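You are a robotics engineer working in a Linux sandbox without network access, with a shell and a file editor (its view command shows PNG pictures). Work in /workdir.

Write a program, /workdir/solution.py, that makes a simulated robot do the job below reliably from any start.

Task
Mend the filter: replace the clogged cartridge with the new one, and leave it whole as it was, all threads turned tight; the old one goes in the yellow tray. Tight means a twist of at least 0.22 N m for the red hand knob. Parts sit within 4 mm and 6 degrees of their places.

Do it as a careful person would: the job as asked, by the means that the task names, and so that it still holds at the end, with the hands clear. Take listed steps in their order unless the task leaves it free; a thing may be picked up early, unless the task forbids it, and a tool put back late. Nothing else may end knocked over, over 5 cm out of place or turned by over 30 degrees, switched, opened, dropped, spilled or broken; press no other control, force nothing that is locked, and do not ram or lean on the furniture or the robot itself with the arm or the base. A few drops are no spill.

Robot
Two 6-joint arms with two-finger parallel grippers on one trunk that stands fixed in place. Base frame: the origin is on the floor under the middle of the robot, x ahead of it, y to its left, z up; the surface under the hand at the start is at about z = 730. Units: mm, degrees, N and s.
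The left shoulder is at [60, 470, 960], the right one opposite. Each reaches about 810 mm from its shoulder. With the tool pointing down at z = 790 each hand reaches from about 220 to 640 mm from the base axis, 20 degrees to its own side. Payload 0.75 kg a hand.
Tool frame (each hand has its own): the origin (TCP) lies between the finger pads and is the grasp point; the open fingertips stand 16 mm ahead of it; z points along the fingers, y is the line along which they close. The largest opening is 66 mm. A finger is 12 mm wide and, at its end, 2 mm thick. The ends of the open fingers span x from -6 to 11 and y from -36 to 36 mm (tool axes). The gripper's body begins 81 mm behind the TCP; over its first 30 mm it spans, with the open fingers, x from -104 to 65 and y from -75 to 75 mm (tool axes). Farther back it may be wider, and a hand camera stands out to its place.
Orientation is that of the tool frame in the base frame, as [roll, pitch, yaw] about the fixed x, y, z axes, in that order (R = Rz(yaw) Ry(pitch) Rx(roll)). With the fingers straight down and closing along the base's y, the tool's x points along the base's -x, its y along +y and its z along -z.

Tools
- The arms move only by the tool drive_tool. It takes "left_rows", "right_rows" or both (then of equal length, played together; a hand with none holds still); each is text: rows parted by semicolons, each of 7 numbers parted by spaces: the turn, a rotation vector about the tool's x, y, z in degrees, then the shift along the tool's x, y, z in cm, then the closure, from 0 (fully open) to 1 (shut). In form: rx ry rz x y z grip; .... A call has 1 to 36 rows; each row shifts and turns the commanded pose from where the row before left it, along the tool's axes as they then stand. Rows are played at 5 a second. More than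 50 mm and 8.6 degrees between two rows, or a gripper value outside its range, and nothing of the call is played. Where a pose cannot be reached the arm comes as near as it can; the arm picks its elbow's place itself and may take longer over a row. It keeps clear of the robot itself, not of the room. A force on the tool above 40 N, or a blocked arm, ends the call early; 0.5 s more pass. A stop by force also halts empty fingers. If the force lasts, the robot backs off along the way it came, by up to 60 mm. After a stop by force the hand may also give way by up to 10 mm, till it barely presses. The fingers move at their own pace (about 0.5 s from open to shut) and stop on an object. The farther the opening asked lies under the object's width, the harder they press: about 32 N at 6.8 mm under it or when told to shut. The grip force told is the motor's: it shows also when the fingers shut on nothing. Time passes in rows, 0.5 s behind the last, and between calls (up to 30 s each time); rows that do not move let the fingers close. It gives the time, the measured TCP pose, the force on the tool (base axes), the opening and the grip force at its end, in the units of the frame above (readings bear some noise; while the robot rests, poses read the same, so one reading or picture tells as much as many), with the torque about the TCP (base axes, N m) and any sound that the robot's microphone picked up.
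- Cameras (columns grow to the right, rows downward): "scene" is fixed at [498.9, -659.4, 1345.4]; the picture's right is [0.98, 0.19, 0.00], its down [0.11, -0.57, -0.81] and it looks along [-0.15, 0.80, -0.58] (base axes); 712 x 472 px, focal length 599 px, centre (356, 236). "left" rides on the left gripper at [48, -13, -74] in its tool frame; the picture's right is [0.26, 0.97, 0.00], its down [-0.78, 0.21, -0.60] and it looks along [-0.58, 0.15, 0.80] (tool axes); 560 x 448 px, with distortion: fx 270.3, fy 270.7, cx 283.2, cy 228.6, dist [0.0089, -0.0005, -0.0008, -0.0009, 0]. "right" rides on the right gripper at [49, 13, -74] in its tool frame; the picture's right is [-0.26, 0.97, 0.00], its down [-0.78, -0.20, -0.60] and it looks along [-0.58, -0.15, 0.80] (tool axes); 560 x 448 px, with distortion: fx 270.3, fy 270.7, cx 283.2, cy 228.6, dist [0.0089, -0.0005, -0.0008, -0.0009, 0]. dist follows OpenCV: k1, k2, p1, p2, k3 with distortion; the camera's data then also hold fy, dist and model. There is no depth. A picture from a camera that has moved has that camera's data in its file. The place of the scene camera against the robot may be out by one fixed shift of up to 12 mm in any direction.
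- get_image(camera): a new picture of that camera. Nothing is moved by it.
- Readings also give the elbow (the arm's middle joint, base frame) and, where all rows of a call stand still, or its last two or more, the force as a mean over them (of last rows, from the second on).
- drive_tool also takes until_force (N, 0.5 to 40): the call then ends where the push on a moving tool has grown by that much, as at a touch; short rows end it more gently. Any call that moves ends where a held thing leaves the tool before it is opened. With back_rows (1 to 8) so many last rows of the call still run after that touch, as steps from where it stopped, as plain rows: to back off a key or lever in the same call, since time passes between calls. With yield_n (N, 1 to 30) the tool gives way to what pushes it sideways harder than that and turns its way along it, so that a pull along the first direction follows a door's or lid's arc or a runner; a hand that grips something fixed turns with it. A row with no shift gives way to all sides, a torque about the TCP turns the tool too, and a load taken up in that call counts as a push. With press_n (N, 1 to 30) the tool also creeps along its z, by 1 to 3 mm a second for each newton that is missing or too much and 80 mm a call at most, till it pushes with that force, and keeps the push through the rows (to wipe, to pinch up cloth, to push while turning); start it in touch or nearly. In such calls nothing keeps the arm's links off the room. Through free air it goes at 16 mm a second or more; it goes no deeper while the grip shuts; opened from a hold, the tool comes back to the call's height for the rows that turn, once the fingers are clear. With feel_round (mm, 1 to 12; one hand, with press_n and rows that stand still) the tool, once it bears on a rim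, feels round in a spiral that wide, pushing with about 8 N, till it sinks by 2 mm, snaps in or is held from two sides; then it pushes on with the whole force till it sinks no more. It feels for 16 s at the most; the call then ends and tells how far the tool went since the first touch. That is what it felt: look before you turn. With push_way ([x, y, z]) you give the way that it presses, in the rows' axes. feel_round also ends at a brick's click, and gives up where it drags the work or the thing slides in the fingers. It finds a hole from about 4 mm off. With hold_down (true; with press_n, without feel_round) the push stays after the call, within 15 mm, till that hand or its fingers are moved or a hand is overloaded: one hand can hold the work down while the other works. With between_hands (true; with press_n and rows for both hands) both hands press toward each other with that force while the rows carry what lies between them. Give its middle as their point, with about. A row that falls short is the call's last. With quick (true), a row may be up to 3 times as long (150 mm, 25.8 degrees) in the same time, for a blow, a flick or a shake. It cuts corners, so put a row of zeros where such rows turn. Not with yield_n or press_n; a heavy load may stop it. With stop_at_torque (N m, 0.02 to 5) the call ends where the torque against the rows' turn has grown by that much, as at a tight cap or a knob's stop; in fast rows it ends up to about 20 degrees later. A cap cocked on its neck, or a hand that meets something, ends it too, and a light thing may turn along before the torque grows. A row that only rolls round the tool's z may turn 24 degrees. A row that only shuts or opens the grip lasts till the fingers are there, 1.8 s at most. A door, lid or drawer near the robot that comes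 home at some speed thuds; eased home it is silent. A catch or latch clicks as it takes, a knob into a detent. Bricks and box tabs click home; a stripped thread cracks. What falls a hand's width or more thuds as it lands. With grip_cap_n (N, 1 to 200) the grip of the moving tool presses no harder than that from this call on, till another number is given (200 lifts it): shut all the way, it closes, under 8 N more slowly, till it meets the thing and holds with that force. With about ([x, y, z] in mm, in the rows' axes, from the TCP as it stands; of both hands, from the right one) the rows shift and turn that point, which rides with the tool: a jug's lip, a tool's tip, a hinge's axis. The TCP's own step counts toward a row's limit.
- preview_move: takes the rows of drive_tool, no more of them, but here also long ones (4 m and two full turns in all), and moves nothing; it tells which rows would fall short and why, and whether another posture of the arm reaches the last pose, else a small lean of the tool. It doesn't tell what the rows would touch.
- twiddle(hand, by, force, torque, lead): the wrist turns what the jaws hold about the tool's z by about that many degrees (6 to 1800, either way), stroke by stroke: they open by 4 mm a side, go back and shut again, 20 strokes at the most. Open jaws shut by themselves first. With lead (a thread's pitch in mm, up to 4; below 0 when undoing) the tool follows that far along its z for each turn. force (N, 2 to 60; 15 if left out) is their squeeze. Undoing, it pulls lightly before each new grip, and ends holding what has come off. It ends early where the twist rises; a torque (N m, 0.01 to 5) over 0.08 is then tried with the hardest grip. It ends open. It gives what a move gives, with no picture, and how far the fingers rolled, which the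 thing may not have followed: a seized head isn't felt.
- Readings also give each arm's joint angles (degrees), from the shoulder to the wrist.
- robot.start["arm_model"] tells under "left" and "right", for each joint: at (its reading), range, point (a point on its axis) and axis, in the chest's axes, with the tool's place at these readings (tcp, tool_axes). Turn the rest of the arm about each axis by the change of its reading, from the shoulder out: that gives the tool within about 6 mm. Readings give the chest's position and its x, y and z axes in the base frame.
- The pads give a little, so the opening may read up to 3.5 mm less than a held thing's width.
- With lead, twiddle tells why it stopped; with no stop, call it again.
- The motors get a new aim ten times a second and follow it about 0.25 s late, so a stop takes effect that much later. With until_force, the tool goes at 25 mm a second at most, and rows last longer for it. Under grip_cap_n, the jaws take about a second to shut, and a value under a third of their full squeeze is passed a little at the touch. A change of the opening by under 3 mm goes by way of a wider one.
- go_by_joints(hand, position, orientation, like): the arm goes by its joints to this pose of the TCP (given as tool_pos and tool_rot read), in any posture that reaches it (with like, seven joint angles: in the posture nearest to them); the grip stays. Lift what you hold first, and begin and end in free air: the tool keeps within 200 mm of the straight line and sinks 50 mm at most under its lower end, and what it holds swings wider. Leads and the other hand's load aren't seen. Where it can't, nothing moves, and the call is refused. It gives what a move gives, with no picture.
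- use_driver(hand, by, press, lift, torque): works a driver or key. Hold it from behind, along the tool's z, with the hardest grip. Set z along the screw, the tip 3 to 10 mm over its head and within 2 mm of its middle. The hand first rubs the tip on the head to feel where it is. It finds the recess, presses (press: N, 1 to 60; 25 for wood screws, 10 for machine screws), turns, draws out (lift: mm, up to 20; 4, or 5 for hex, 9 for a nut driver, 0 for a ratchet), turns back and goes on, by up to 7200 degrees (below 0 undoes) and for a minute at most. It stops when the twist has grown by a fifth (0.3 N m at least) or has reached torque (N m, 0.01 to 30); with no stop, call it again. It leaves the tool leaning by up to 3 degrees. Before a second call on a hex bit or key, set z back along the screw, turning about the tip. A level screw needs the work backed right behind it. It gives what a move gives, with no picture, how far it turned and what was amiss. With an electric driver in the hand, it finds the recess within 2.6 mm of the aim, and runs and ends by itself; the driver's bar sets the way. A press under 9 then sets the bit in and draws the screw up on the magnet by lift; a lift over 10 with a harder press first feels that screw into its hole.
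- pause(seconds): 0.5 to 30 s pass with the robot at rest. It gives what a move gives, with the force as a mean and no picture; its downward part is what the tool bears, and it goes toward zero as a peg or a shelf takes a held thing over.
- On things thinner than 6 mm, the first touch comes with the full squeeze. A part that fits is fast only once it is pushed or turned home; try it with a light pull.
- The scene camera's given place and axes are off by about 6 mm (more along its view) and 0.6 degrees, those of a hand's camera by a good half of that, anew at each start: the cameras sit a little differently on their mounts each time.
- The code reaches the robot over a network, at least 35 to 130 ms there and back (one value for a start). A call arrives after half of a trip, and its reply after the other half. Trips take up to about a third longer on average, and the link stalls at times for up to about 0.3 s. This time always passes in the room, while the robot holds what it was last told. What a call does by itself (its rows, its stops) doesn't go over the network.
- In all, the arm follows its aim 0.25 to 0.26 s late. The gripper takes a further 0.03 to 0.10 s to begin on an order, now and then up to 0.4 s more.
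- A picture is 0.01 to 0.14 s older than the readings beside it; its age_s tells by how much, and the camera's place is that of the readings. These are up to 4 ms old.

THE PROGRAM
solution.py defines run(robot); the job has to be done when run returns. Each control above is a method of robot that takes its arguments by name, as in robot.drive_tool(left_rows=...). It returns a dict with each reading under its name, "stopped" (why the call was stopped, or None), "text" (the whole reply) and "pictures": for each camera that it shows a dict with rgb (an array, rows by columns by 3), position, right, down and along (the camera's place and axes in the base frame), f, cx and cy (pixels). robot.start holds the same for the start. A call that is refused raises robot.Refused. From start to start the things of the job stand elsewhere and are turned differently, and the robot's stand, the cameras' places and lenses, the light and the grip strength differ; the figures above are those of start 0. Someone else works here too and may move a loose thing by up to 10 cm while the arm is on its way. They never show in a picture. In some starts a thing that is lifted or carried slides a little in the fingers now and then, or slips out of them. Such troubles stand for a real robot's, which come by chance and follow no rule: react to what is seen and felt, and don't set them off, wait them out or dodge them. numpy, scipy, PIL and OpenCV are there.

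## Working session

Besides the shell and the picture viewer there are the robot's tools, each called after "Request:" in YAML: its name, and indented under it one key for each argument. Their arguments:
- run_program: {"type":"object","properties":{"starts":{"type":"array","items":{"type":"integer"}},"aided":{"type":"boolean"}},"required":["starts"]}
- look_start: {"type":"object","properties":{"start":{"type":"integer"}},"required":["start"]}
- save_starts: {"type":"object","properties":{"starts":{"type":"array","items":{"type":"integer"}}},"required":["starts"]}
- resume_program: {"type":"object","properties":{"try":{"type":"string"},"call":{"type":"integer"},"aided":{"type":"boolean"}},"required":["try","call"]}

Start 0 reads:
t: 0.0
left_tool_pos: [350.3, 51.5, 1021.9]
left_tool_rot: [179.3, -0.4, 179.9]
left_force: [0.9, -0.3, 0.4]
left_torque: [0.03, 0.04, 0.0]
left_width: 66.0
left_grip_force: 0.0
left_joint angles: [55.2, 33.6, 0.0, 47.8, 0.0, 99.4, 55.1]
left_elbow: [183.2, 293.1, 1177.1]
right_tool_pos: [355.7, -220.4, 1067.9]
right_tool_rot: [-179.7, -0.4, -179.8]
right_force: [1.4, 0.4, -1.1]
right_torque: [-0.03, 0.01, 0.01]
right_width: 66.0
right_grip_force: 0.0
right_joint angles: [40.2, 5.7, 0.0, 81.4, 0.0, 93.4, 39.9]
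right_elbow: [128.0, -413.2, 1253.0]
chest position: [-0.0, -0.2, 960.1]
chest axes: [[1.0, 0.0, 0.0], [0.0, 1.0, 0.0], [0.0, 0.0, 1.0]]
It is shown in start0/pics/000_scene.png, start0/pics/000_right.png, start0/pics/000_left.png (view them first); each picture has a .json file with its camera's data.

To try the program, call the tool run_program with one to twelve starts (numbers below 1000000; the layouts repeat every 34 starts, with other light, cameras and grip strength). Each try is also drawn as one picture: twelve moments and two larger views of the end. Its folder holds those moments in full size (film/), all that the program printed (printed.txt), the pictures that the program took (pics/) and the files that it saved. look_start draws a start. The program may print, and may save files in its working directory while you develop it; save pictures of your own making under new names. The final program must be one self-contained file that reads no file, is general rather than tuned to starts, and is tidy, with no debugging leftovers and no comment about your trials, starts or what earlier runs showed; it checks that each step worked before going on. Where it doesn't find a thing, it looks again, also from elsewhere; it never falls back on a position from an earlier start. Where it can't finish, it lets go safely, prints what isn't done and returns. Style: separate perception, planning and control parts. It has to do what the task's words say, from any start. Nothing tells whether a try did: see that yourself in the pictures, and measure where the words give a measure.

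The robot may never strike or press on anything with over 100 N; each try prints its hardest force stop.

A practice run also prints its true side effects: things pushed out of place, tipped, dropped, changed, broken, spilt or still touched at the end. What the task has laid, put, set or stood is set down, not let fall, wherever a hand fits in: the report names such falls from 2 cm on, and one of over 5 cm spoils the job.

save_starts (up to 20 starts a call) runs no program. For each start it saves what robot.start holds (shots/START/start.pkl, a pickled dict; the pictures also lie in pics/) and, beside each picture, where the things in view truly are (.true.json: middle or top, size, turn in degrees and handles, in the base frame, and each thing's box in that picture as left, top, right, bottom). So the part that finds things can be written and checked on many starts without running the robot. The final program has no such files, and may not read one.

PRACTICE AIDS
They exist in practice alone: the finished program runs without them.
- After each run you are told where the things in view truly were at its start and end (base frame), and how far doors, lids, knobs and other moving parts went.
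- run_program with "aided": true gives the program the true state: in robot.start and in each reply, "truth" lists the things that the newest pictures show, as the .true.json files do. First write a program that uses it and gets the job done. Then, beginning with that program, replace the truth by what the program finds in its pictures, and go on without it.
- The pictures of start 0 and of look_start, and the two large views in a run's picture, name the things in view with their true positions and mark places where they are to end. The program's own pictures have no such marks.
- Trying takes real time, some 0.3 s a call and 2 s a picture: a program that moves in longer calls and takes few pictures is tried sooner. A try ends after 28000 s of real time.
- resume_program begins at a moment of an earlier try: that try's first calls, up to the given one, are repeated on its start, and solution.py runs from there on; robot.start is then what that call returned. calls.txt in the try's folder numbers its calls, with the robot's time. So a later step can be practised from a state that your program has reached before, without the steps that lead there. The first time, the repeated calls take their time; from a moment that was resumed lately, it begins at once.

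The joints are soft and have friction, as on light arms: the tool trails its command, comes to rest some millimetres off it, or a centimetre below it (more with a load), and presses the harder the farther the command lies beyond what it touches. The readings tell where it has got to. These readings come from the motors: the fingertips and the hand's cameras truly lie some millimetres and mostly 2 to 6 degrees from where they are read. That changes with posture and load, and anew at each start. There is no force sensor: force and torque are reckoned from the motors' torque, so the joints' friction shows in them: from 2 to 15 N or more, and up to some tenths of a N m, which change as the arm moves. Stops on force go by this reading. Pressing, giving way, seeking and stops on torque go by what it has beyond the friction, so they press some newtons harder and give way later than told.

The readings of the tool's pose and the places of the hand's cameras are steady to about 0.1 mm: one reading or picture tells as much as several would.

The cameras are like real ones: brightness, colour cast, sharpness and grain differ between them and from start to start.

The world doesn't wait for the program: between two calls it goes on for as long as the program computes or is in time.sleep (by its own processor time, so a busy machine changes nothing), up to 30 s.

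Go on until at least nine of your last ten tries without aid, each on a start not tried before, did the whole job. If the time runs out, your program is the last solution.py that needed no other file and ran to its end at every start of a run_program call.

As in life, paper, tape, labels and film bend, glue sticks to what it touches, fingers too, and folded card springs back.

```bash
cd /workdir; ls -laR . | head -50; cat start0/pics/*.json; nproc; free -g; python3 -c "import cv2, scipy, numpy; print(cv2.__version__, scipy.__version__, numpy.__version__)"; pip list 2>/dev/null
```

```text
.:
total 16
drwxr-xr-x  4 agent agent 4096 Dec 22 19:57 .
drwxr-xr-x 22 root  root  4096 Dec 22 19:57 ..
drwxr-xr-x  2 agent agent 4096 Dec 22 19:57 pics
drwxr-xr-x  3 agent agent 4096 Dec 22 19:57 start0

./pics:
total 8
drwxr-xr-x 2 agent agent 4096 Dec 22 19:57 .
drwxr-xr-x 4 agent agent 4096 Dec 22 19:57 ..

./start0:
total 12
drwxr-xr-x 3 agent agent 4096 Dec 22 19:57 .
drwxr-xr-x 4 agent agent 4096 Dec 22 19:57 ..
drwxr-xr-x 2 agent agent 4096 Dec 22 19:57 pics

./start0/pics:
total 984
drwxr-xr-x 2 agent agent   4096 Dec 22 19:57 .
drwxr-xr-x 3 agent agent   4096 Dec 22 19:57 ..
-rw-r--r-- 1 agent agent    275 Jan  1  1970 000_left.json
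-rw-r--r-- 1 agent agent 280231 Jan  1  1970 000_left.png
-rw-r--r-- 1 agent agent    279 Jan  1  1970 000_right.json
-rw-r--r-- 1 agent agent 300309 Jan  1  1970 000_right.png
-rw-r--r-- 1 agent agent    196 Jan  1  1970 000_scene.json
-rw-r--r-- 1 agent agent 398699 Jan  1  1970 000_scene.png
{"position": [302.5, 37.5, 1096.6], "right": [-0.2549, 0.9669, 0.0149], "down": [0.7799, 0.1964, 0.5943], "along": [0.5717, 0.1631, -0.8041], "f": 270.3, "cx": 283.2, "cy": 228.6, "fy": 270.7, "dist": [0.0089, -0.0005, -0.0008, -0.0009, 0], "model": "radial", "age_s": 0.115}{"position": [307.4, -207.8, 1142.3], "right": [0.2518, 0.9678, -0.0054], "down": [0.7799, -0.1997, 0.5932], "along": [0.5729, -0.1536, -0.8051], "f": 270.3, "cx": 283.2, "cy": 228.6, "fy": 270.7, "dist": [0.0089, -0.0005, -0.0008, -0.0009, 0], "model": "radial", "age_s": 0.096}{"position": [498.9, -659.4, 1345.4], "right": [0.9825, 0.1865, 0.0], "down": [0.1089, -0.5736, -0.8119], "along": [-0.1514, 0.7976, -0.5838], "f": 599.4, "cx": 356.0, "cy": 236.0, "age_s": 0.096}2
               total        used        free      shared  buff/cache   available
Mem:               3           0           3           0           0           3
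Swap:              0           0           0
4.12.0 1.16.1 2.3.5
```

View /workdir/start0/pics/000_scene.png

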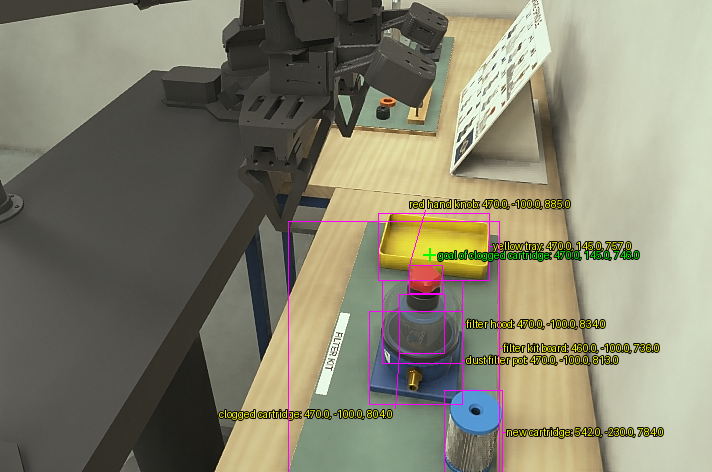

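View /workdir/start0/pics/000_right.png

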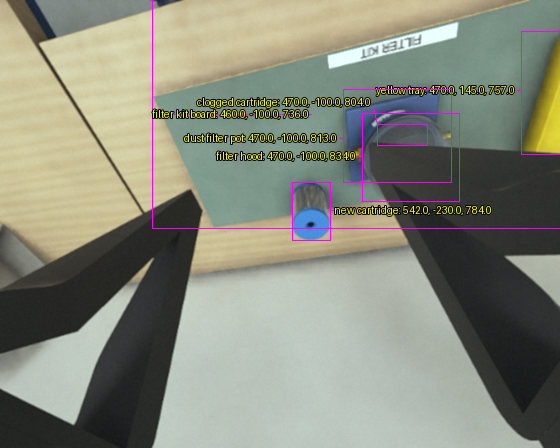

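View /workdir/start0/pics/000_left.png

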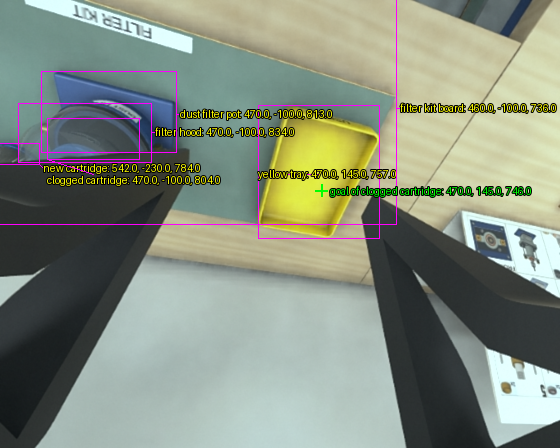

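Request:
save_starts:
  starts: [0,1,2,3,4,5,6,7,8,9,10,11,12,13,14,15,16,17,18,19]

```text
shots/0: start.pkl, pics/000_scene.true.json, pics/000_right.true.json, pics/000_left.true.json
shots/1: start.pkl, pics/000_scene.true.json, pics/000_right.true.json, pics/000_left.true.json
shots/2: start.pkl, pics/000_scene.true.json, pics/000_right.true.json, pics/000_left.true.json
shots/3: start.pkl, pics/000_scene.true.json, pics/000_right.true.json, pics/000_left.true.json
shots/4: start.pkl, pics/000_scene.true.json, pics/000_right.true.json, pics/000_left.true.json
shots/5: start.pkl, pics/000_scene.true.json, pics/000_right.true.json, pics/000_left.true.json
shots/6: start.pkl, pics/000_scene.true.json, pics/000_right.true.json, pics/000_left.true.json
shots/7: start.pkl, pics/000_scene.true.json, pics/000_right.true.json, pics/000_left.true.json
shots/8: start.pkl, pics/000_scene.true.json, pics/000_right.true.json, pics/000_left.true.json
shots/9: start.pkl, pics/000_scene.true.json, pics/000_right.true.json, pics/000_left.true.json
shots/10: start.pkl, pics/000_scene.true.json, pics/000_right.true.json, pics/000_left.true.json
shots/11: start.pkl, pics/000_scene.true.json, pics/000_right.true.json, pics/000_left.true.json
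shots/12: start.pkl, pics/000_scene.true.json, pics/000_right.true.json, pics/000_left.true.json
shots/13: start.pkl, pics/000_scene.true.json, pics/000_right.true.json, pics/000_left.true.json
shots/14: start.pkl, pics/000_scene.true.json, pics/000_right.true.json, pics/000_left.true.json
shots/15: start.pkl, pics/000_scene.true.json, pics/000_right.true.json, pics/000_left.true.json
shots/16: start.pkl, pics/000_scene.true.json, pics/000_right.true.json, pics/000_left.true.json
shots/17: start.pkl, pics/000_scene.true.json, pics/000_right.true.json, pics/000_left.true.json
shots/18: start.pkl, pics/000_scene.true.json, pics/000_right.true.json, pics/000_left.true.json
shots/19: start.pkl, pics/000_scene.true.json, pics/000_right.true.json, pics/000_left.true.json
```

Request:
look_start:
  start: 1

```text
t: 0.0
left_tool_pos: [278.9, 79.6, 1080.8]
left_tool_rot: [179.4, -0.4, 179.9]
left_force: [0.3, -0.1, 0.5]
left_torque: [0.02, 0.02, -0.01]
left_width: 65.9
left_grip_force: 0.1
left_joint angles: [60.7, 19.4, 0.0, 59.7, 0.1, 101.7, 60.5]
left_elbow: [136.2, 334.0, 1223.0]
right_tool_pos: [292.5, -199.9, 1130.6]
right_tool_rot: [-179.6, -0.4, -180.0]
right_force: [-0.2, 0.4, 0.1]
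right_torque: [-0.03, -0.01, 0.01]
right_width: 65.9
right_grip_force: 0.0
right_joint angles: [49.3, 1.5, 0.0, 74.6, 0.0, 104.5, 49.2]
right_elbow: [104.0, -419.0, 1258.1]
chest position: [0.0, -0.2, 960.0]
chest axes: [[1.0, 0.0, 0.0], [0.0, 1.0, 0.0], [0.0, 0.0, 1.0]]
pictures: runs/002_start1/pics/000_scene.png, runs/002_start1/pics/000_right.png, runs/002_start1/pics/000_left.png
```

Request:
save_starts:
  starts: [20,21,22,23,24,25,26,27,28,29,30,31,32,33]

```text
shots/20: start.pkl, pics/000_scene.true.json, pics/000_right.true.json, pics/000_left.true.json
shots/21: start.pkl, pics/000_scene.true.json, pics/000_right.true.json, pics/000_left.true.json
shots/22: start.pkl, pics/000_scene.true.json, pics/000_right.true.json, pics/000_left.true.json
shots/23: start.pkl, pics/000_scene.true.json, pics/000_right.true.json, pics/000_left.true.json
shots/24: start.pkl, pics/000_scene.true.json, pics/000_right.true.json, pics/000_left.true.json
shots/25: start.pkl, pics/000_scene.true.json, pics/000_right.true.json, pics/000_left.true.json
shots/26: start.pkl, pics/000_scene.true.json, pics/000_right.true.json, pics/000_left.true.json
shots/27: start.pkl, pics/000_scene.true.json, pics/000_right.true.json, pics/000_left.true.json
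shots/28: start.pkl, pics/000_scene.true.json, pics/000_right.true.json, pics/000_left.true.json
shots/29: start.pkl, pics/000_scene.true.json, pics/000_right.true.json, pics/000_left.true.json
shots/30: start.pkl, pics/000_scene.true.json, pics/000_right.true.json, pics/000_left.true.json
shots/31: start.pkl, pics/000_scene.true.json, pics/000_right.true.json, pics/000_left.true.json
shots/32: start.pkl, pics/000_scene.true.json, pics/000_right.true.json, pics/000_left.true.json
shots/33: start.pkl, pics/000_scene.true.json, pics/000_right.true.json, pics/000_left.true.json
```

```bash
cd /workdir; ls shots/0 shots/0/pics; cat shots/0/pics/000_scene.true.json; echo; python3 -c "
import pickle
d=pickle.load(open('shots/0/start.pkl','rb'))
for k,v in d.items():
    if k!='pictures': print(k, ':', v)
for k,v in d['pictures'].items(): print(k, {a:b for a,b in v.items() if a!='rgb'})
"
```

```text
shots/0:
pics
start.pkl

shots/0/pics:
000_left.json
000_left.png
000_left.true.json
000_right.json
000_right.png
000_right.true.json
000_scene.json
000_scene.png
000_scene.true.json
{"time_s": 0.0, "things": [{"name": "new cartridge", "centre": [542.0, -230.0, 784.0], "size": [54.0, 54.0, 85.0], "yaw": -178.0, "tilt": 0, "foot_top_z": [742.0, 827.0], "box": [444, 390, 502, 472]}, {"name": "filter hood", "centre": [470.0, -100.0, 834.0], "size": [98.0, 98.0, 77.0], "yaw": -90.0, "tilt": 0, "foot_top_z": [796.0, 873.0], "box": [382, 280, 462, 363]}, {"name": "red hand knob", "centre": [470.0, -100.0, 885.0], "size": [38.0, 36.0, 24.0], "yaw": -90.0, "tilt": 0, "foot_top_z": [873.0, 897.0], "box": [409, 265, 442, 293]}, {"name": "clogged cartridge", "centre": [470.0, -100.0, 804.0], "size": [54.0, 54.0, 85.0], "yaw": -90.0, "tilt": 0, "foot_top_z": [762.0, 847.0], "box": [399, 294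, 444, 353]}, {"name": "yellow tray", "top": [470.0, 145.0, 746.0], "size": [110.0, 160.0], "yaw": -90.0}, {"name": "yellow tray", "centre": [470.0, 145.0, 757.0], "size": [120.0, 170.0, 30.0], "yaw": -90.0, "tilt": 0, "foot_top_z": [742.0, 772.0], "box": [378, 213, 489, 280]}, {"name": "dust filter pot", "centre": [470.0, -100.0, 813.0], "size": [138.0, 110.0, 142.0], "yaw": -90.0, "tilt": 0, "foot_top_z": [742.0, 884.0], "box": [369, 311, 462, 404]}, {"name": "filter kit board", "centre": [460.0, -100.0, 736.0], "size": [630.0, 230.0, 12.0], "yaw": -90.0, "tilt": 0, "foot_top_z": [730.0, 742.0], "box": [288, 221, 499, 472]}]}
stopped : None
text : t: 0.0
left_tool_pos: [350.3, 51.5, 1021.9]
left_tool_rot: [179.3, -0.4, 179.9]
left_force: [0.9, -0.3, 0.4]
left_torque: [0.03, 0.04, 0.0]
left_width: 66.0
left_grip_force: 0.0
left_joint angles: [55.2, 33.6, 0.0, 47.8, 0.0, 99.4, 55.1]
left_elbow: [183.2, 293.1, 1177.1]
right_tool_pos: [355.7, -220.4, 1067.9]
right_tool_rot: [-179.7, -0.4, -179.8]
right_force: [1.4, 0.4, -1.1]
right_torque: [-0.03, 0.01, 0.01]
right_width: 66.0
right_grip_force: 0.0
right_joint angles: [40.2, 5.7, 0.0, 81.4, 0.0, 93.4, 39.9]
right_elbow: [128.0, -413.2, 1253.0]
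chest position: [-0.0, -0.2, 960.1]
chest axes: [[1.0, 0.0, 0.0], [0.0, 1.0, 0.0], [0.0, 0.0, 1.0]]
t : 0.0
left_tool_pos : [350.3, 51.5, 1021.9]
left_tool_rot : [179.3, -0.4, 179.9]
left_force : [0.9, -0.3, 0.4]
left_torque : [0.03, 0.04, 0.0]
left_width : 66.0
left_grip_force : 0.0
left_joint angles : [55.2, 33.6, 0.0, 47.8, 0.0, 99.4, 55.1]
left_elbow : [183.2, 293.1, 1177.1]
right_tool_pos : [355.7, -220.4, 1067.9]
right_tool_rot : [-179.7, -0.4, -179.8]
right_force : [1.4, 0.4, -1.1]
right_torque : [-0.03, 0.01, 0.01]
right_width : 66.0
right_grip_force : 0.0
right_joint angles : [40.2, 5.7, 0.0, 81.4, 0.0, 93.4, 39.9]
right_elbow : [128.0, -413.2, 1253.0]
chest position : [-0.0, -0.2, 960.1]
chest axes : [[1.0, 0.0, 0.0], [0.0, 1.0, 0.0], [0.0, 0.0, 1.0]]
arm_model : {'left': {'at': [55.25, 33.58, 0.0, 47.85, 0.0, 99.38, 55.09], 'range': [[-175.0, 175.0], [-104.0, 70.0], [0.0, 0.0], [2.0, 178.0], [-175.0, 175.0], [-105.0, 126.0], [-175.0, 175.0]], 'point': [[60.0, 470.0, -48.0], [60.0, 470.0, 0.0], [60.0, 470.0, 0.0], [182.9, 292.9, 217.0], [295.6, 130.4, 246.8], [352.0, 49.2, 261.7], [351.1, 50.4, 157.0]], 'axis': [[0.0, 0.0, -1.0], [0.8216, 0.57, 0.0], [0.0, 0.0, 0.0], [0.8216, 0.57, 0.0], [-0.5637, 0.8124, -0.149], [0.8216, 0.57, 0.0], [0.008, -0.0117, 0.9999]], 'slides': [False, False, False, False, False, False, False], 'tcp': [350.4, 51.5, 62.0], 'tool_axes': [[-1.0, 0.0019, 0.0073], [0.002, 0.9999, 0.0116], [-0.0072, 0.0117, -0.9999]]}, 'right': {'at': [40.17, 5.68, 0.0, 81.44, 0.0, 93.41, 39.93], 'range': [[-175.0, 175.0], [-104.0, 70.0], [0.0, 0.0], [2.0, 178.0], [-175.0, 175.0], [-105.0, 126.0], [-175.0, 175.0]], 'point': [[60.0, -470.0, -48.1], [60.0, -470.0, 0.0], [60.0, -470.0, 0.0], [128.0, -412.6, 292.6], [280.6, -283.7, 302.7], [356.9, -219.3, 307.7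], [356.2, -219.9, 202.9]], 'axis': [[0.0, 0.0, 1.0], [-0.6451, 0.7641, 0.0], [0.0, 0.0, 0.0], [-0.6451, 0.7641, 0.0], [0.7631, 0.6443, 0.0502], [-0.6451, 0.7641, 0.0], [-0.0072, -0.0061, -1.0]], 'slides': [False, False, False, False, False, False, False], 'tcp': [355.6, -220.5, 107.9], 'tool_axes': [[-1.0, -0.0035, 0.0064], [-0.0036, 1.0, -0.0061], [-0.0064, -0.0061, -1.0]]}}
scene {'position': array([ 498.9, -659.4, 1345.4]), 'right': array([0.9825, 0.1865, 0.    ]), 'down': array([ 0.1089, -0.5736, -0.8119]), 'along': array([-0.1514,  0.7976, -0.5838]), 'f': 599.4, 'cx': 356.0, 'cy': 236.0, 'age_s': 0.096}
right {'position': array([ 307.4, -207.8, 1142.3]), 'right': array([ 0.2518,  0.9678, -0.0054]), 'down': array([ 0.7799, -0.1997,  0.5932]), 'along': array([ 0.5729, -0.1536, -0.8051]), 'f': 270.3, 'cx': 283.2, 'cy': 228.6, 'fy': 270.7, 'dist': array([ 0.0089, -0.0005, -0.0008, -0.0009,  0.    ]), 'model': 'radial', 'age_s': 0.096}
left {'position': array([ 302.5,   37.5, 1096.6]), 'right': array([-0.2549,  0.9669,  0.0149]), 'down': array([0.7799, 0.1964, 0.5943]), 'along': array([ 0.5717,  0.1631, -0.8041]), 'f': 270.3, 'cx': 283.2, 'cy': 228.6, 'fy': 270.7, 'dist': array([ 0.0089, -0.0005, -0.0008, -0.0009,  0.    ]), 'model': 'radial', 'age_s': 0.115}
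```

```bash
cd /workdir; python3 -c "
import json,pickle
for s in range(34):
    T={}
    for c in ['scene','left','right']:
        for t in json.load(open(f'shots/{s}/pics/000_{c}.true.json'))['things']:
            if 'centre' in t: T[t['name']]=t
    d=pickle.load(open(f'shots/{s}/start.pkl','rb'))
    print(s, ' | '.join(f\"{n[:9]} {[round(v) for v in T[n]['centre']]} {T[n]['yaw']:.0f}\" for n in ['dust filter pot','new cartridge','yellow tray','filter kit board'] if n in T), set(T)-{'dust filter pot','new cartridge','yellow tray','filter kit board','filter hood','red hand knob','clogged cartridge'}, d['pictures']['scene']['position'], d['chest position'])
    print('     ', [ (T[n]['size'], T[n]['foot_top_z']) for n in ['dust filter pot','new cartridge','filter hood','red hand knob'] if n in T], d['left_tool_pos'], d['right_tool_pos'])
"
python3 -c "
from PIL import Image
for k in range(3):
    W=Image.new('RGB',(712*3,472*4))
    for i in range(12):
        s=k*12+i
        if s<34: W.paste(Image.open(f'/workdir/shots/{s}/pics/000_scene.png'),((i%3)*712,(i//3)*472))
    W.save(f'/tmp/m{k}.png')
"
```

```text
0 dust filt [470, -100, 813] -90 | new cartr [542, -230, 784] -178 | yellow tr [470, 145, 757] -90 | filter ki [460, -100, 736] -90 set() [ 498.9 -659.4 1345.4] [-0.0, -0.2, 960.1]
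      [([138.0, 110.0, 142.0], [742.0, 884.0]), ([54.0, 54.0, 85.0], [742.0, 827.0]), ([98.0, 98.0, 77.0], [796.0, 873.0]), ([38.0, 36.0, 24.0], [873.0, 897.0])] [350.3, 51.5, 1021.9] [355.7, -220.4, 1067.9]
1 dust filt [470, -100, 813] -90 | new cartr [643, -184, 756] 89 | yellow tr [470, 145, 757] -90 | filter ki [460, -100, 736] -90 set() [ 353.9 -613.6 1450.6] [0.0, -0.2, 960.0]
      [([138.0, 110.0, 142.0], [742.0, 884.0]), ([54.0, 54.0, 85.0], [723.0, 789.0]), ([98.0, 98.0, 77.0], [796.0, 873.0]), ([38.0, 36.0, 24.0], [873.0, 897.0])] [278.9, 79.6, 1080.8] [292.5, -199.9, 1130.6]
2 dust filt [420, 50, 813] -90 | new cartr [481, -245, 784] -144 | yellow tr [420, 295, 757] -90 | filter ki [410, 50, 736] -90 set() [ 372.8 -509.3 1565.4] [0.2, 0.2, 960.2]
      [([138.0, 110.0, 142.0], [742.0, 884.0]), ([54.0, 54.0, 85.0], [742.0, 827.0]), ([98.0, 98.0, 77.0], [796.0, 873.0]), ([38.0, 36.0, 24.0], [873.0, 897.0])] [349.5, 230.2, 1050.6] [340.9, -94.4, 1022.8]
3 dust filt [420, 50, 813] -90 | new cartr [514, -247, 784] 102 | yellow tr [420, 295, 757] -90 | filter ki [410, 50, 736] -90 set() [ 129.3  823.  1792.5] [0.2, 0.1, 960.0]
      [([138.0, 110.0, 142.0], [742.0, 884.0]), ([54.0, 54.0, 85.0], [742.0, 827.0]), ([98.0, 98.0, 77.0], [796.0, 873.0]), ([38.0, 36.0, 24.0], [873.0, 897.0])] [305.9, 179.9, 1125.5] [339.9, -98.9, 1021.8]
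4 dust filt [420, -50, 813] -90 | new cartr [601, -220, 756] 87 | yellow tr [420, 195, 757] -90 | filter ki [410, -50, 736] -90 set() [ 351.   796.9 1802.5] [-0.0, 0.0, 960.0]
      [([138.0, 110.0, 142.0], [742.0, 884.0]), ([54.0, 54.0, 85.0], [718.0, 794.0]), ([98.0, 98.0, 77.0], [796.0, 873.0]), ([38.0, 36.0, 24.0], [873.0, 897.0])] [273.5, 97.8, 1083.1] [308.0, -175.1, 1104.5]
5 dust filt [420, 50, 813] -90 | new cartr [489, -115, 784] -35 | yellow tr [420, 295, 757] -90 | filter ki [410, 50, 736] -90 set() [ 508.  -491.4 1419.2] [-0.2, 0.2, 960.0]
      [([138.0, 110.0, 142.0], [742.0, 884.0]), ([54.0, 54.0, 85.0], [742.0, 827.0]), ([98.0, 98.0, 77.0], [796.0, 873.0]), ([38.0, 36.0, 24.0], [873.0, 897.0])] [300.9, 187.1, 1117.0] [348.6, -61.9, 1021.9]
6 dust filt [420, -50, 813] -90 | new cartr [378, -347, 784] -127 | yellow tr [420, 195, 757] -90 | filter ki [410, -50, 736] -90 set() [ 296.8  952.  2143.2] [-0.0, 0.0, 960.2]
      [([138.0, 110.0, 142.0], [742.0, 884.0]), ([54.0, 54.0, 85.0], [742.0, 827.0]), ([98.0, 98.0, 77.0], [796.0, 873.0]), ([38.0, 36.0, 24.0], [873.0, 897.0])] [273.8, 96.5, 1059.5] [289.9, -204.1, 1124.6]
7 dust filt [420, 50, 813] -90 | new cartr [598, -36, 756] -89 | yellow tr [420, 295, 757] -90 | filter ki [410, 50, 736] -90 set() [ 345.3 -503.4 1411.1] [0.0, 0.0, 960.1]
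      [([138.0, 110.0, 142.0], [742.0, 884.0]), ([54.0, 54.0, 85.0], [723.0, 789.0]), ([98.0, 98.0, 77.0], [796.0, 873.0]), ([38.0, 36.0, 24.0], [873.0, 897.0])] [373.9, 239.6, 1048.7] [283.3, -60.1, 1043.0]
8 dust filt [470, 50, 813] -90 | new cartr [647, -208, 756] 90 | yellow tr [470, 295, 757] -90 | filter ki [460, 50, 736] -90 set() [ 367.3 1256.7 1998.6] [0.1, -0.1, 959.9]
      [([138.0, 110.0, 142.0], [742.0, 884.0]), ([54.0, 54.0, 85.0], [718.0, 794.0]), ([98.0, 98.0, 77.0], [796.0, 873.0]), ([38.0, 36.0, 24.0], [873.0, 897.0])] [374.4, 186.5, 1023.1] [341.9, -90.2, 1022.6]
9 dust filt [420, 0, 813] -90 | new cartr [330, -152, 784] -132 | yellow tr [420, 245, 757] -90 | filter ki [410, 0, 736] -90 set() [ 452.6 -785.4 1663. ] [-0.1, 0.0, 960.0]
      [([138.0, 110.0, 142.0], [742.0, 884.0]), ([54.0, 54.0, 85.0], [742.0, 827.0]), ([98.0, 98.0, 77.0], [796.0, 873.0]), ([38.0, 36.0, 24.0], [873.0, 897.0])] [324.6, 142.2, 1023.2] [268.4, -109.0, 1061.8]
10 dust filt [420, 100, 813] -90 | new cartr [602, -150, 756] 96 | yellow tr [420, 345, 757] -90 | filter ki [410, 100, 736] -90 set() [-175.9  453.1 1430.4] [0.1, -0.1, 960.1]
      [([138.0, 110.0, 142.0], [742.0, 884.0]), ([54.0, 54.0, 85.0], [723.0, 789.0]), ([98.0, 98.0, 77.0], [796.0, 873.0]), ([38.0, 36.0, 24.0], [873.0, 897.0])] [409.5, 265.1, 1023.2] [349.5, -53.8, 1021.4]
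11 dust filt [420, -50, 813] -90 | new cartr [376, -360, 784] -53 | yellow tr [420, 195, 757] -90 | filter ki [410, -50, 736] -90 set() [ 472.4  629.  1348.4] [0.0, 0.0, 960.1]
      [([138.0, 110.0, 142.0], [742.0, 884.0]), ([54.0, 54.0, 85.0], [742.0, 827.0]), ([98.0, 98.0, 77.0], [796.0, 873.0]), ([38.0, 36.0, 24.0], [873.0, 897.0])] [335.4, 114.2, 1023.1] [454.2, -315.8, 1022.9]
12 dust filt [420, 0, 813] -90 | new cartr [386, -215, 784] 148 | yellow tr [420, 245, 757] -90 | filter ki [410, 0, 736] -90 set() [ -64.9 -367.1 1513.2] [0.0, 0.0, 959.9]
      [([138.0, 110.0, 142.0], [742.0, 884.0]), ([54.0, 54.0, 85.0], [742.0, 827.0]), ([98.0, 98.0, 77.0], [796.0, 873.0]), ([38.0, 36.0, 24.0], [873.0, 897.0])] [332.8, 120.6, 1023.2] [325.1, -140.7, 1051.3]
13 dust filt [420, 100, 813] -90 | new cartr [508, -60, 784] -156 | yellow tr [420, 345, 757] -90 | filter ki [410, 100, 736] -90 set() [ 501.9 -510.8 1345.5] [-0.1, 0.1, 960.0]
      [([138.0, 110.0, 142.0], [742.0, 884.0]), ([54.0, 54.0, 85.0], [742.0, 827.0]), ([98.0, 98.0, 77.0], [796.0, 873.0]), ([38.0, 36.0, 24.0], [873.0, 897.0])] [348.5, 231.7, 1023.7] [287.3, -40.4, 1070.4]
14 dust filt [420, 50, 813] -90 | new cartr [406, -117, 784] -112 | yellow tr [420, 295, 757] -90 | filter ki [410, 50, 736] -90 set() [ 410.4 -780.4 1633.9] [-0.0, -0.1, 960.0]
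      [([138.0, 110.0, 142.0], [742.0, 884.0]), ([54.0, 54.0, 85.0], [742.0, 827.0]), ([98.0, 98.0, 77.0], [796.0, 873.0]), ([38.0, 36.0, 24.0], [873.0, 897.0])] [341.8, 241.0, 1064.3] [278.6, -81.5, 1085.3]
15 dust filt [420, -50, 813] -90 | new cartr [477, -215, 784] -3 | yellow tr [420, 195, 757] -90 | filter ki [410, -50, 736] -90 set() [ 512.2  479.1 1520.1] [0.0, -0.1, 960.0]
      [([138.0, 110.0, 142.0], [742.0, 884.0]), ([54.0, 54.0, 85.0], [742.0, 827.0]), ([98.0, 98.0, 77.0], [796.0, 873.0]), ([38.0, 36.0, 24.0], [873.0, 897.0])] [278.4, 82.3, 1051.3] [306.8, -176.6, 1071.1]
16 dust filt [470, 50, 813] -90 | new cartr [519, -154, 784] 152 | yellow tr [470, 295, 757] -90 | filter ki [460, 50, 736] -90 set() [ 293.1 1107.5 2080.2] [0.1, 0.0, 960.0]
      [([138.0, 110.0, 142.0], [742.0, 884.0]), ([54.0, 54.0, 85.0], [742.0, 827.0]), ([98.0, 98.0, 77.0], [796.0, 873.0]), ([38.0, 36.0, 24.0], [873.0, 897.0])] [343.8, 239.6, 1057.4] [333.2, -120.5, 1022.4]
17 dust filt [420, 0, 813] -90 | new cartr [435, -290, 784] -153 | yellow tr [420, 245, 757] -90 | filter ki [410, 0, 736] -90 set() [ 373.4  596.5 1489.2] [0.1, 0.2, 960.0]
      [([138.0, 110.0, 142.0], [742.0, 884.0]), ([54.0, 54.0, 85.0], [742.0, 827.0]), ([98.0, 98.0, 77.0], [796.0, 873.0]), ([38.0, 36.0, 24.0], [873.0, 897.0])] [332.7, 121.9, 1023.2] [327.7, -134.7, 1049.9]
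18 dust filt [420, -50, 813] -90 | new cartr [384, -209, 784] -83 | yellow tr [420, 195, 757] -90 | filter ki [410, -50, 736] -90 set() [ 273.  1054.9 2036.3] [0.1, -0.1, 960.0]
      [([138.0, 110.0, 142.0], [742.0, 884.0]), ([54.0, 54.0, 85.0], [742.0, 827.0]), ([98.0, 98.0, 77.0], [796.0, 873.0]), ([38.0, 36.0, 24.0], [873.0, 897.0])] [271.9, 100.4, 1060.8] [350.6, -227.3, 1066.0]
19 dust filt [420, 50, 813] -90 | new cartr [434, -256, 784] -42 | yellow tr [420, 295, 757] -90 | filter ki [410, 50, 736] -90 set() [ 374.2 -801.6 1777.5] [-0.1, -0.0, 959.9]
      [([138.0, 110.0, 142.0], [742.0, 884.0]), ([54.0, 54.0, 85.0], [742.0, 827.0]), ([98.0, 98.0, 77.0], [796.0, 873.0]), ([38.0, 36.0, 24.0], [873.0, 897.0])] [306.5, 177.9, 1123.4] [337.4, -106.6, 1022.1]
20 dust filt [420, -50, 813] -90 | new cartr [382, -215, 784] 160 | yellow tr [420, 195, 757] -90 | filter ki [410, -50, 736] -90 set() [ 413.3 -922.5 1566.5] [-0.2, -0.1, 960.1]
      [([138.0, 110.0, 142.0], [742.0, 884.0]), ([54.0, 54.0, 85.0], [742.0, 827.0]), ([98.0, 98.0, 77.0], [796.0, 873.0]), ([38.0, 36.0, 24.0], [873.0, 897.0])] [281.4, 71.1, 1086.8] [298.2, -191.6, 1129.7]
21 dust filt [470, 100, 813] -90 | new cartr [542, -99, 784] -37 | filter ki [460, 100, 736] -90 set() [ 248.8  645.3 1516.4] [0.1, -0.1, 960.1]
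      [([138.0, 110.0, 142.0], [742.0, 884.0]), ([54.0, 54.0, 85.0], [742.0, 827.0]), ([98.0, 98.0, 77.0], [796.0, 873.0]), ([38.0, 36.0, 24.0], [873.0, 897.0])] [270.2, 228.8, 1141.6] [352.4, -34.8, 1020.8]
22 dust filt [420, -50, 813] -90 | new cartr [472, -238, 784] -124 | yellow tr [420, 195, 757] -90 | filter ki [410, -50, 736] -90 set() [ 482.4 1043.  2042.2] [0.0, 0.1, 960.2]
      [([138.0, 110.0, 142.0], [742.0, 884.0]), ([54.0, 54.0, 85.0], [742.0, 827.0]), ([98.0, 98.0, 77.0], [796.0, 873.0]), ([38.0, 36.0, 24.0], [873.0, 897.0])] [343.9, 85.5, 1022.2] [321.0, -149.7, 1023.1]
23 dust filt [470, 50, 813] -90 | new cartr [534, -232, 784] 77 | yellow tr [470, 295, 757] -90 | filter ki [460, 50, 736] -90 set() [ 545.8 -637.2 1366.3] [0.0, -0.1, 959.9]
      [([138.0, 110.0, 142.0], [742.0, 884.0]), ([54.0, 54.0, 85.0], [742.0, 827.0]), ([98.0, 98.0, 77.0], [796.0, 873.0]), ([38.0, 36.0, 24.0], [873.0, 897.0])] [357.5, 218.4, 1062.0] [329.5, -129.0, 1023.0]
24 dust filt [420, 50, 813] -90 | new cartr [374, -197, 784] 162 | yellow tr [420, 295, 757] -90 | filter ki [410, 50, 736] -90 set() [-177.8  478.5 1416.8] [-0.2, 0.1, 959.9]
      [([138.0, 110.0, 142.0], [742.0, 884.0]), ([54.0, 54.0, 85.0], [742.0, 827.0]), ([98.0, 98.0, 77.0], [796.0, 873.0]), ([38.0, 36.0, 24.0], [873.0, 897.0])] [343.7, 238.6, 1050.2] [337.3, -104.7, 1022.3]
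25 dust filt [420, -50, 813] -90 | new cartr [340, -225, 784] 12 | yellow tr [420, 195, 757] -90 | filter ki [410, -50, 736] -90 set() [-333.3 -516.6 1721.6] [-0.1, -0.0, 959.9]
      [([138.0, 110.0, 142.0], [742.0, 884.0]), ([54.0, 54.0, 85.0], [742.0, 827.0]), ([98.0, 98.0, 77.0], [796.0, 873.0]), ([38.0, 36.0, 24.0], [873.0, 897.0])] [331.8, 121.8, 1022.5] [395.2, -217.4, 1023.4]
26 dust filt [420, 0, 813] -90 | new cartr [384, -208, 784] 51 | yellow tr [420, 245, 757] -90 | filter ki [410, 0, 736] -90 set() [ 500.4  676.8 1344. ] [0.1, 0.2, 960.3]
      [([138.0, 110.0, 142.0], [742.0, 884.0]), ([54.0, 54.0, 85.0], [742.0, 827.0]), ([98.0, 98.0, 77.0], [796.0, 873.0]), ([38.0, 36.0, 24.0], [873.0, 897.0])] [310.0, 172.1, 1101.0] [324.9, -141.0, 1022.7]
27 dust filt [420, 50, 813] -90 | new cartr [497, -338, 756] -1 | yellow tr [420, 295, 757] -90 | filter ki [410, 50, 736] -90 set() [ 420.1  904.9 1759.1] [-0.1, -0.0, 960.0]
      [([138.0, 110.0, 142.0], [742.0, 884.0]), ([54.0, 54.0, 85.0], [723.0, 789.0]), ([98.0, 98.0, 77.0], [796.0, 873.0]), ([38.0, 36.0, 24.0], [873.0, 897.0])] [312.4, 166.9, 1090.6] [341.0, -94.3, 1022.1]
28 dust filt [420, 100, 813] -90 | new cartr [498, -35, 784] 178 | yellow tr [420, 345, 757] -90 | filter ki [410, 100, 736] -90 set() [ 423.4 -465.2 1399.2] [-0.1, -0.1, 960.0]
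      [([138.0, 110.0, 142.0], [742.0, 884.0]), ([54.0, 54.0, 85.0], [742.0, 827.0]), ([98.0, 98.0, 77.0], [796.0, 873.0]), ([38.0, 36.0, 24.0], [873.0, 897.0])] [323.0, 265.3, 1111.5] [288.4, -29.7, 1057.7]
29 dust filt [420, 50, 813] -90 | new cartr [504, -171, 784] 100 | yellow tr [420, 295, 757] -90 | filter ki [410, 50, 736] -90 set() [ 508.3  642.6 1479.2] [-0.1, -0.1, 959.9]
      [([138.0, 110.0, 142.0], [742.0, 884.0]), ([54.0, 54.0, 85.0], [742.0, 827.0]), ([98.0, 98.0, 77.0], [796.0, 873.0]), ([38.0, 36.0, 24.0], [873.0, 897.0])] [304.8, 181.3, 1111.1] [343.6, -83.8, 1021.6]
30 dust filt [470, 50, 813] -90 | new cartr [495, -81, 784] -168 | yellow tr [470, 295, 757] -90 | filter ki [460, 50, 736] -90 set() [ 374.2  851.3 1771.5] [0.2, -0.1, 960.1]
      [([138.0, 110.0, 142.0], [742.0, 884.0]), ([54.0, 54.0, 85.0], [742.0, 827.0]), ([98.0, 98.0, 77.0], [796.0, 873.0]), ([38.0, 36.0, 24.0], [873.0, 897.0])] [260.2, 128.7, 1102.1] [336.3, -111.9, 1022.3]
31 dust filt [420, 50, 813] -90 | new cartr [522, -80, 784] -75 | yellow tr [420, 295, 757] -90 | filter ki [410, 50, 736] -90 set() [ 366.9  833.8 1799. ] [0.1, 0.0, 960.1]
      [([138.0, 110.0, 142.0], [742.0, 884.0]), ([54.0, 54.0, 85.0], [742.0, 827.0]), ([98.0, 98.0, 77.0], [796.0, 873.0]), ([38.0, 36.0, 24.0], [873.0, 897.0])] [347.3, 233.6, 1055.9] [283.9, -58.2, 1046.6]
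32 dust filt [420, 150, 813] -90 | new cartr [485, -122, 784] 149 | yellow tr [420, 395, 757] -90 | filter ki [410, 150, 736] -90 set() [ 212.   820.8 1367.9] [-0.0, 0.0, 960.0]
      [([138.0, 110.0, 142.0], [742.0, 884.0]), ([54.0, 54.0, 85.0], [742.0, 827.0]), ([98.0, 98.0, 77.0], [796.0, 873.0]), ([38.0, 36.0, 24.0], [873.0, 897.0])] [333.0, 320.6, 1104.0] [288.4, -27.0, 1045.0]
33 dust filt [420, 150, 813] -90 | new cartr [470, -54, 784] -153 | yellow tr [420, 395, 757] -90 | filter ki [410, 150, 736] -90 set() [ 341.7  780.  1448.6] [-0.1, -0.0, 960.0]
      [([138.0, 110.0, 142.0], [742.0, 884.0]), ([54.0, 54.0, 85.0], [742.0, 827.0]), ([98.0, 98.0, 77.0], [796.0, 873.0]), ([38.0, 36.0, 24.0], [873.0, 897.0])] [334.8, 343.2, 1072.3] [287.8, -39.4, 1079.9]
```

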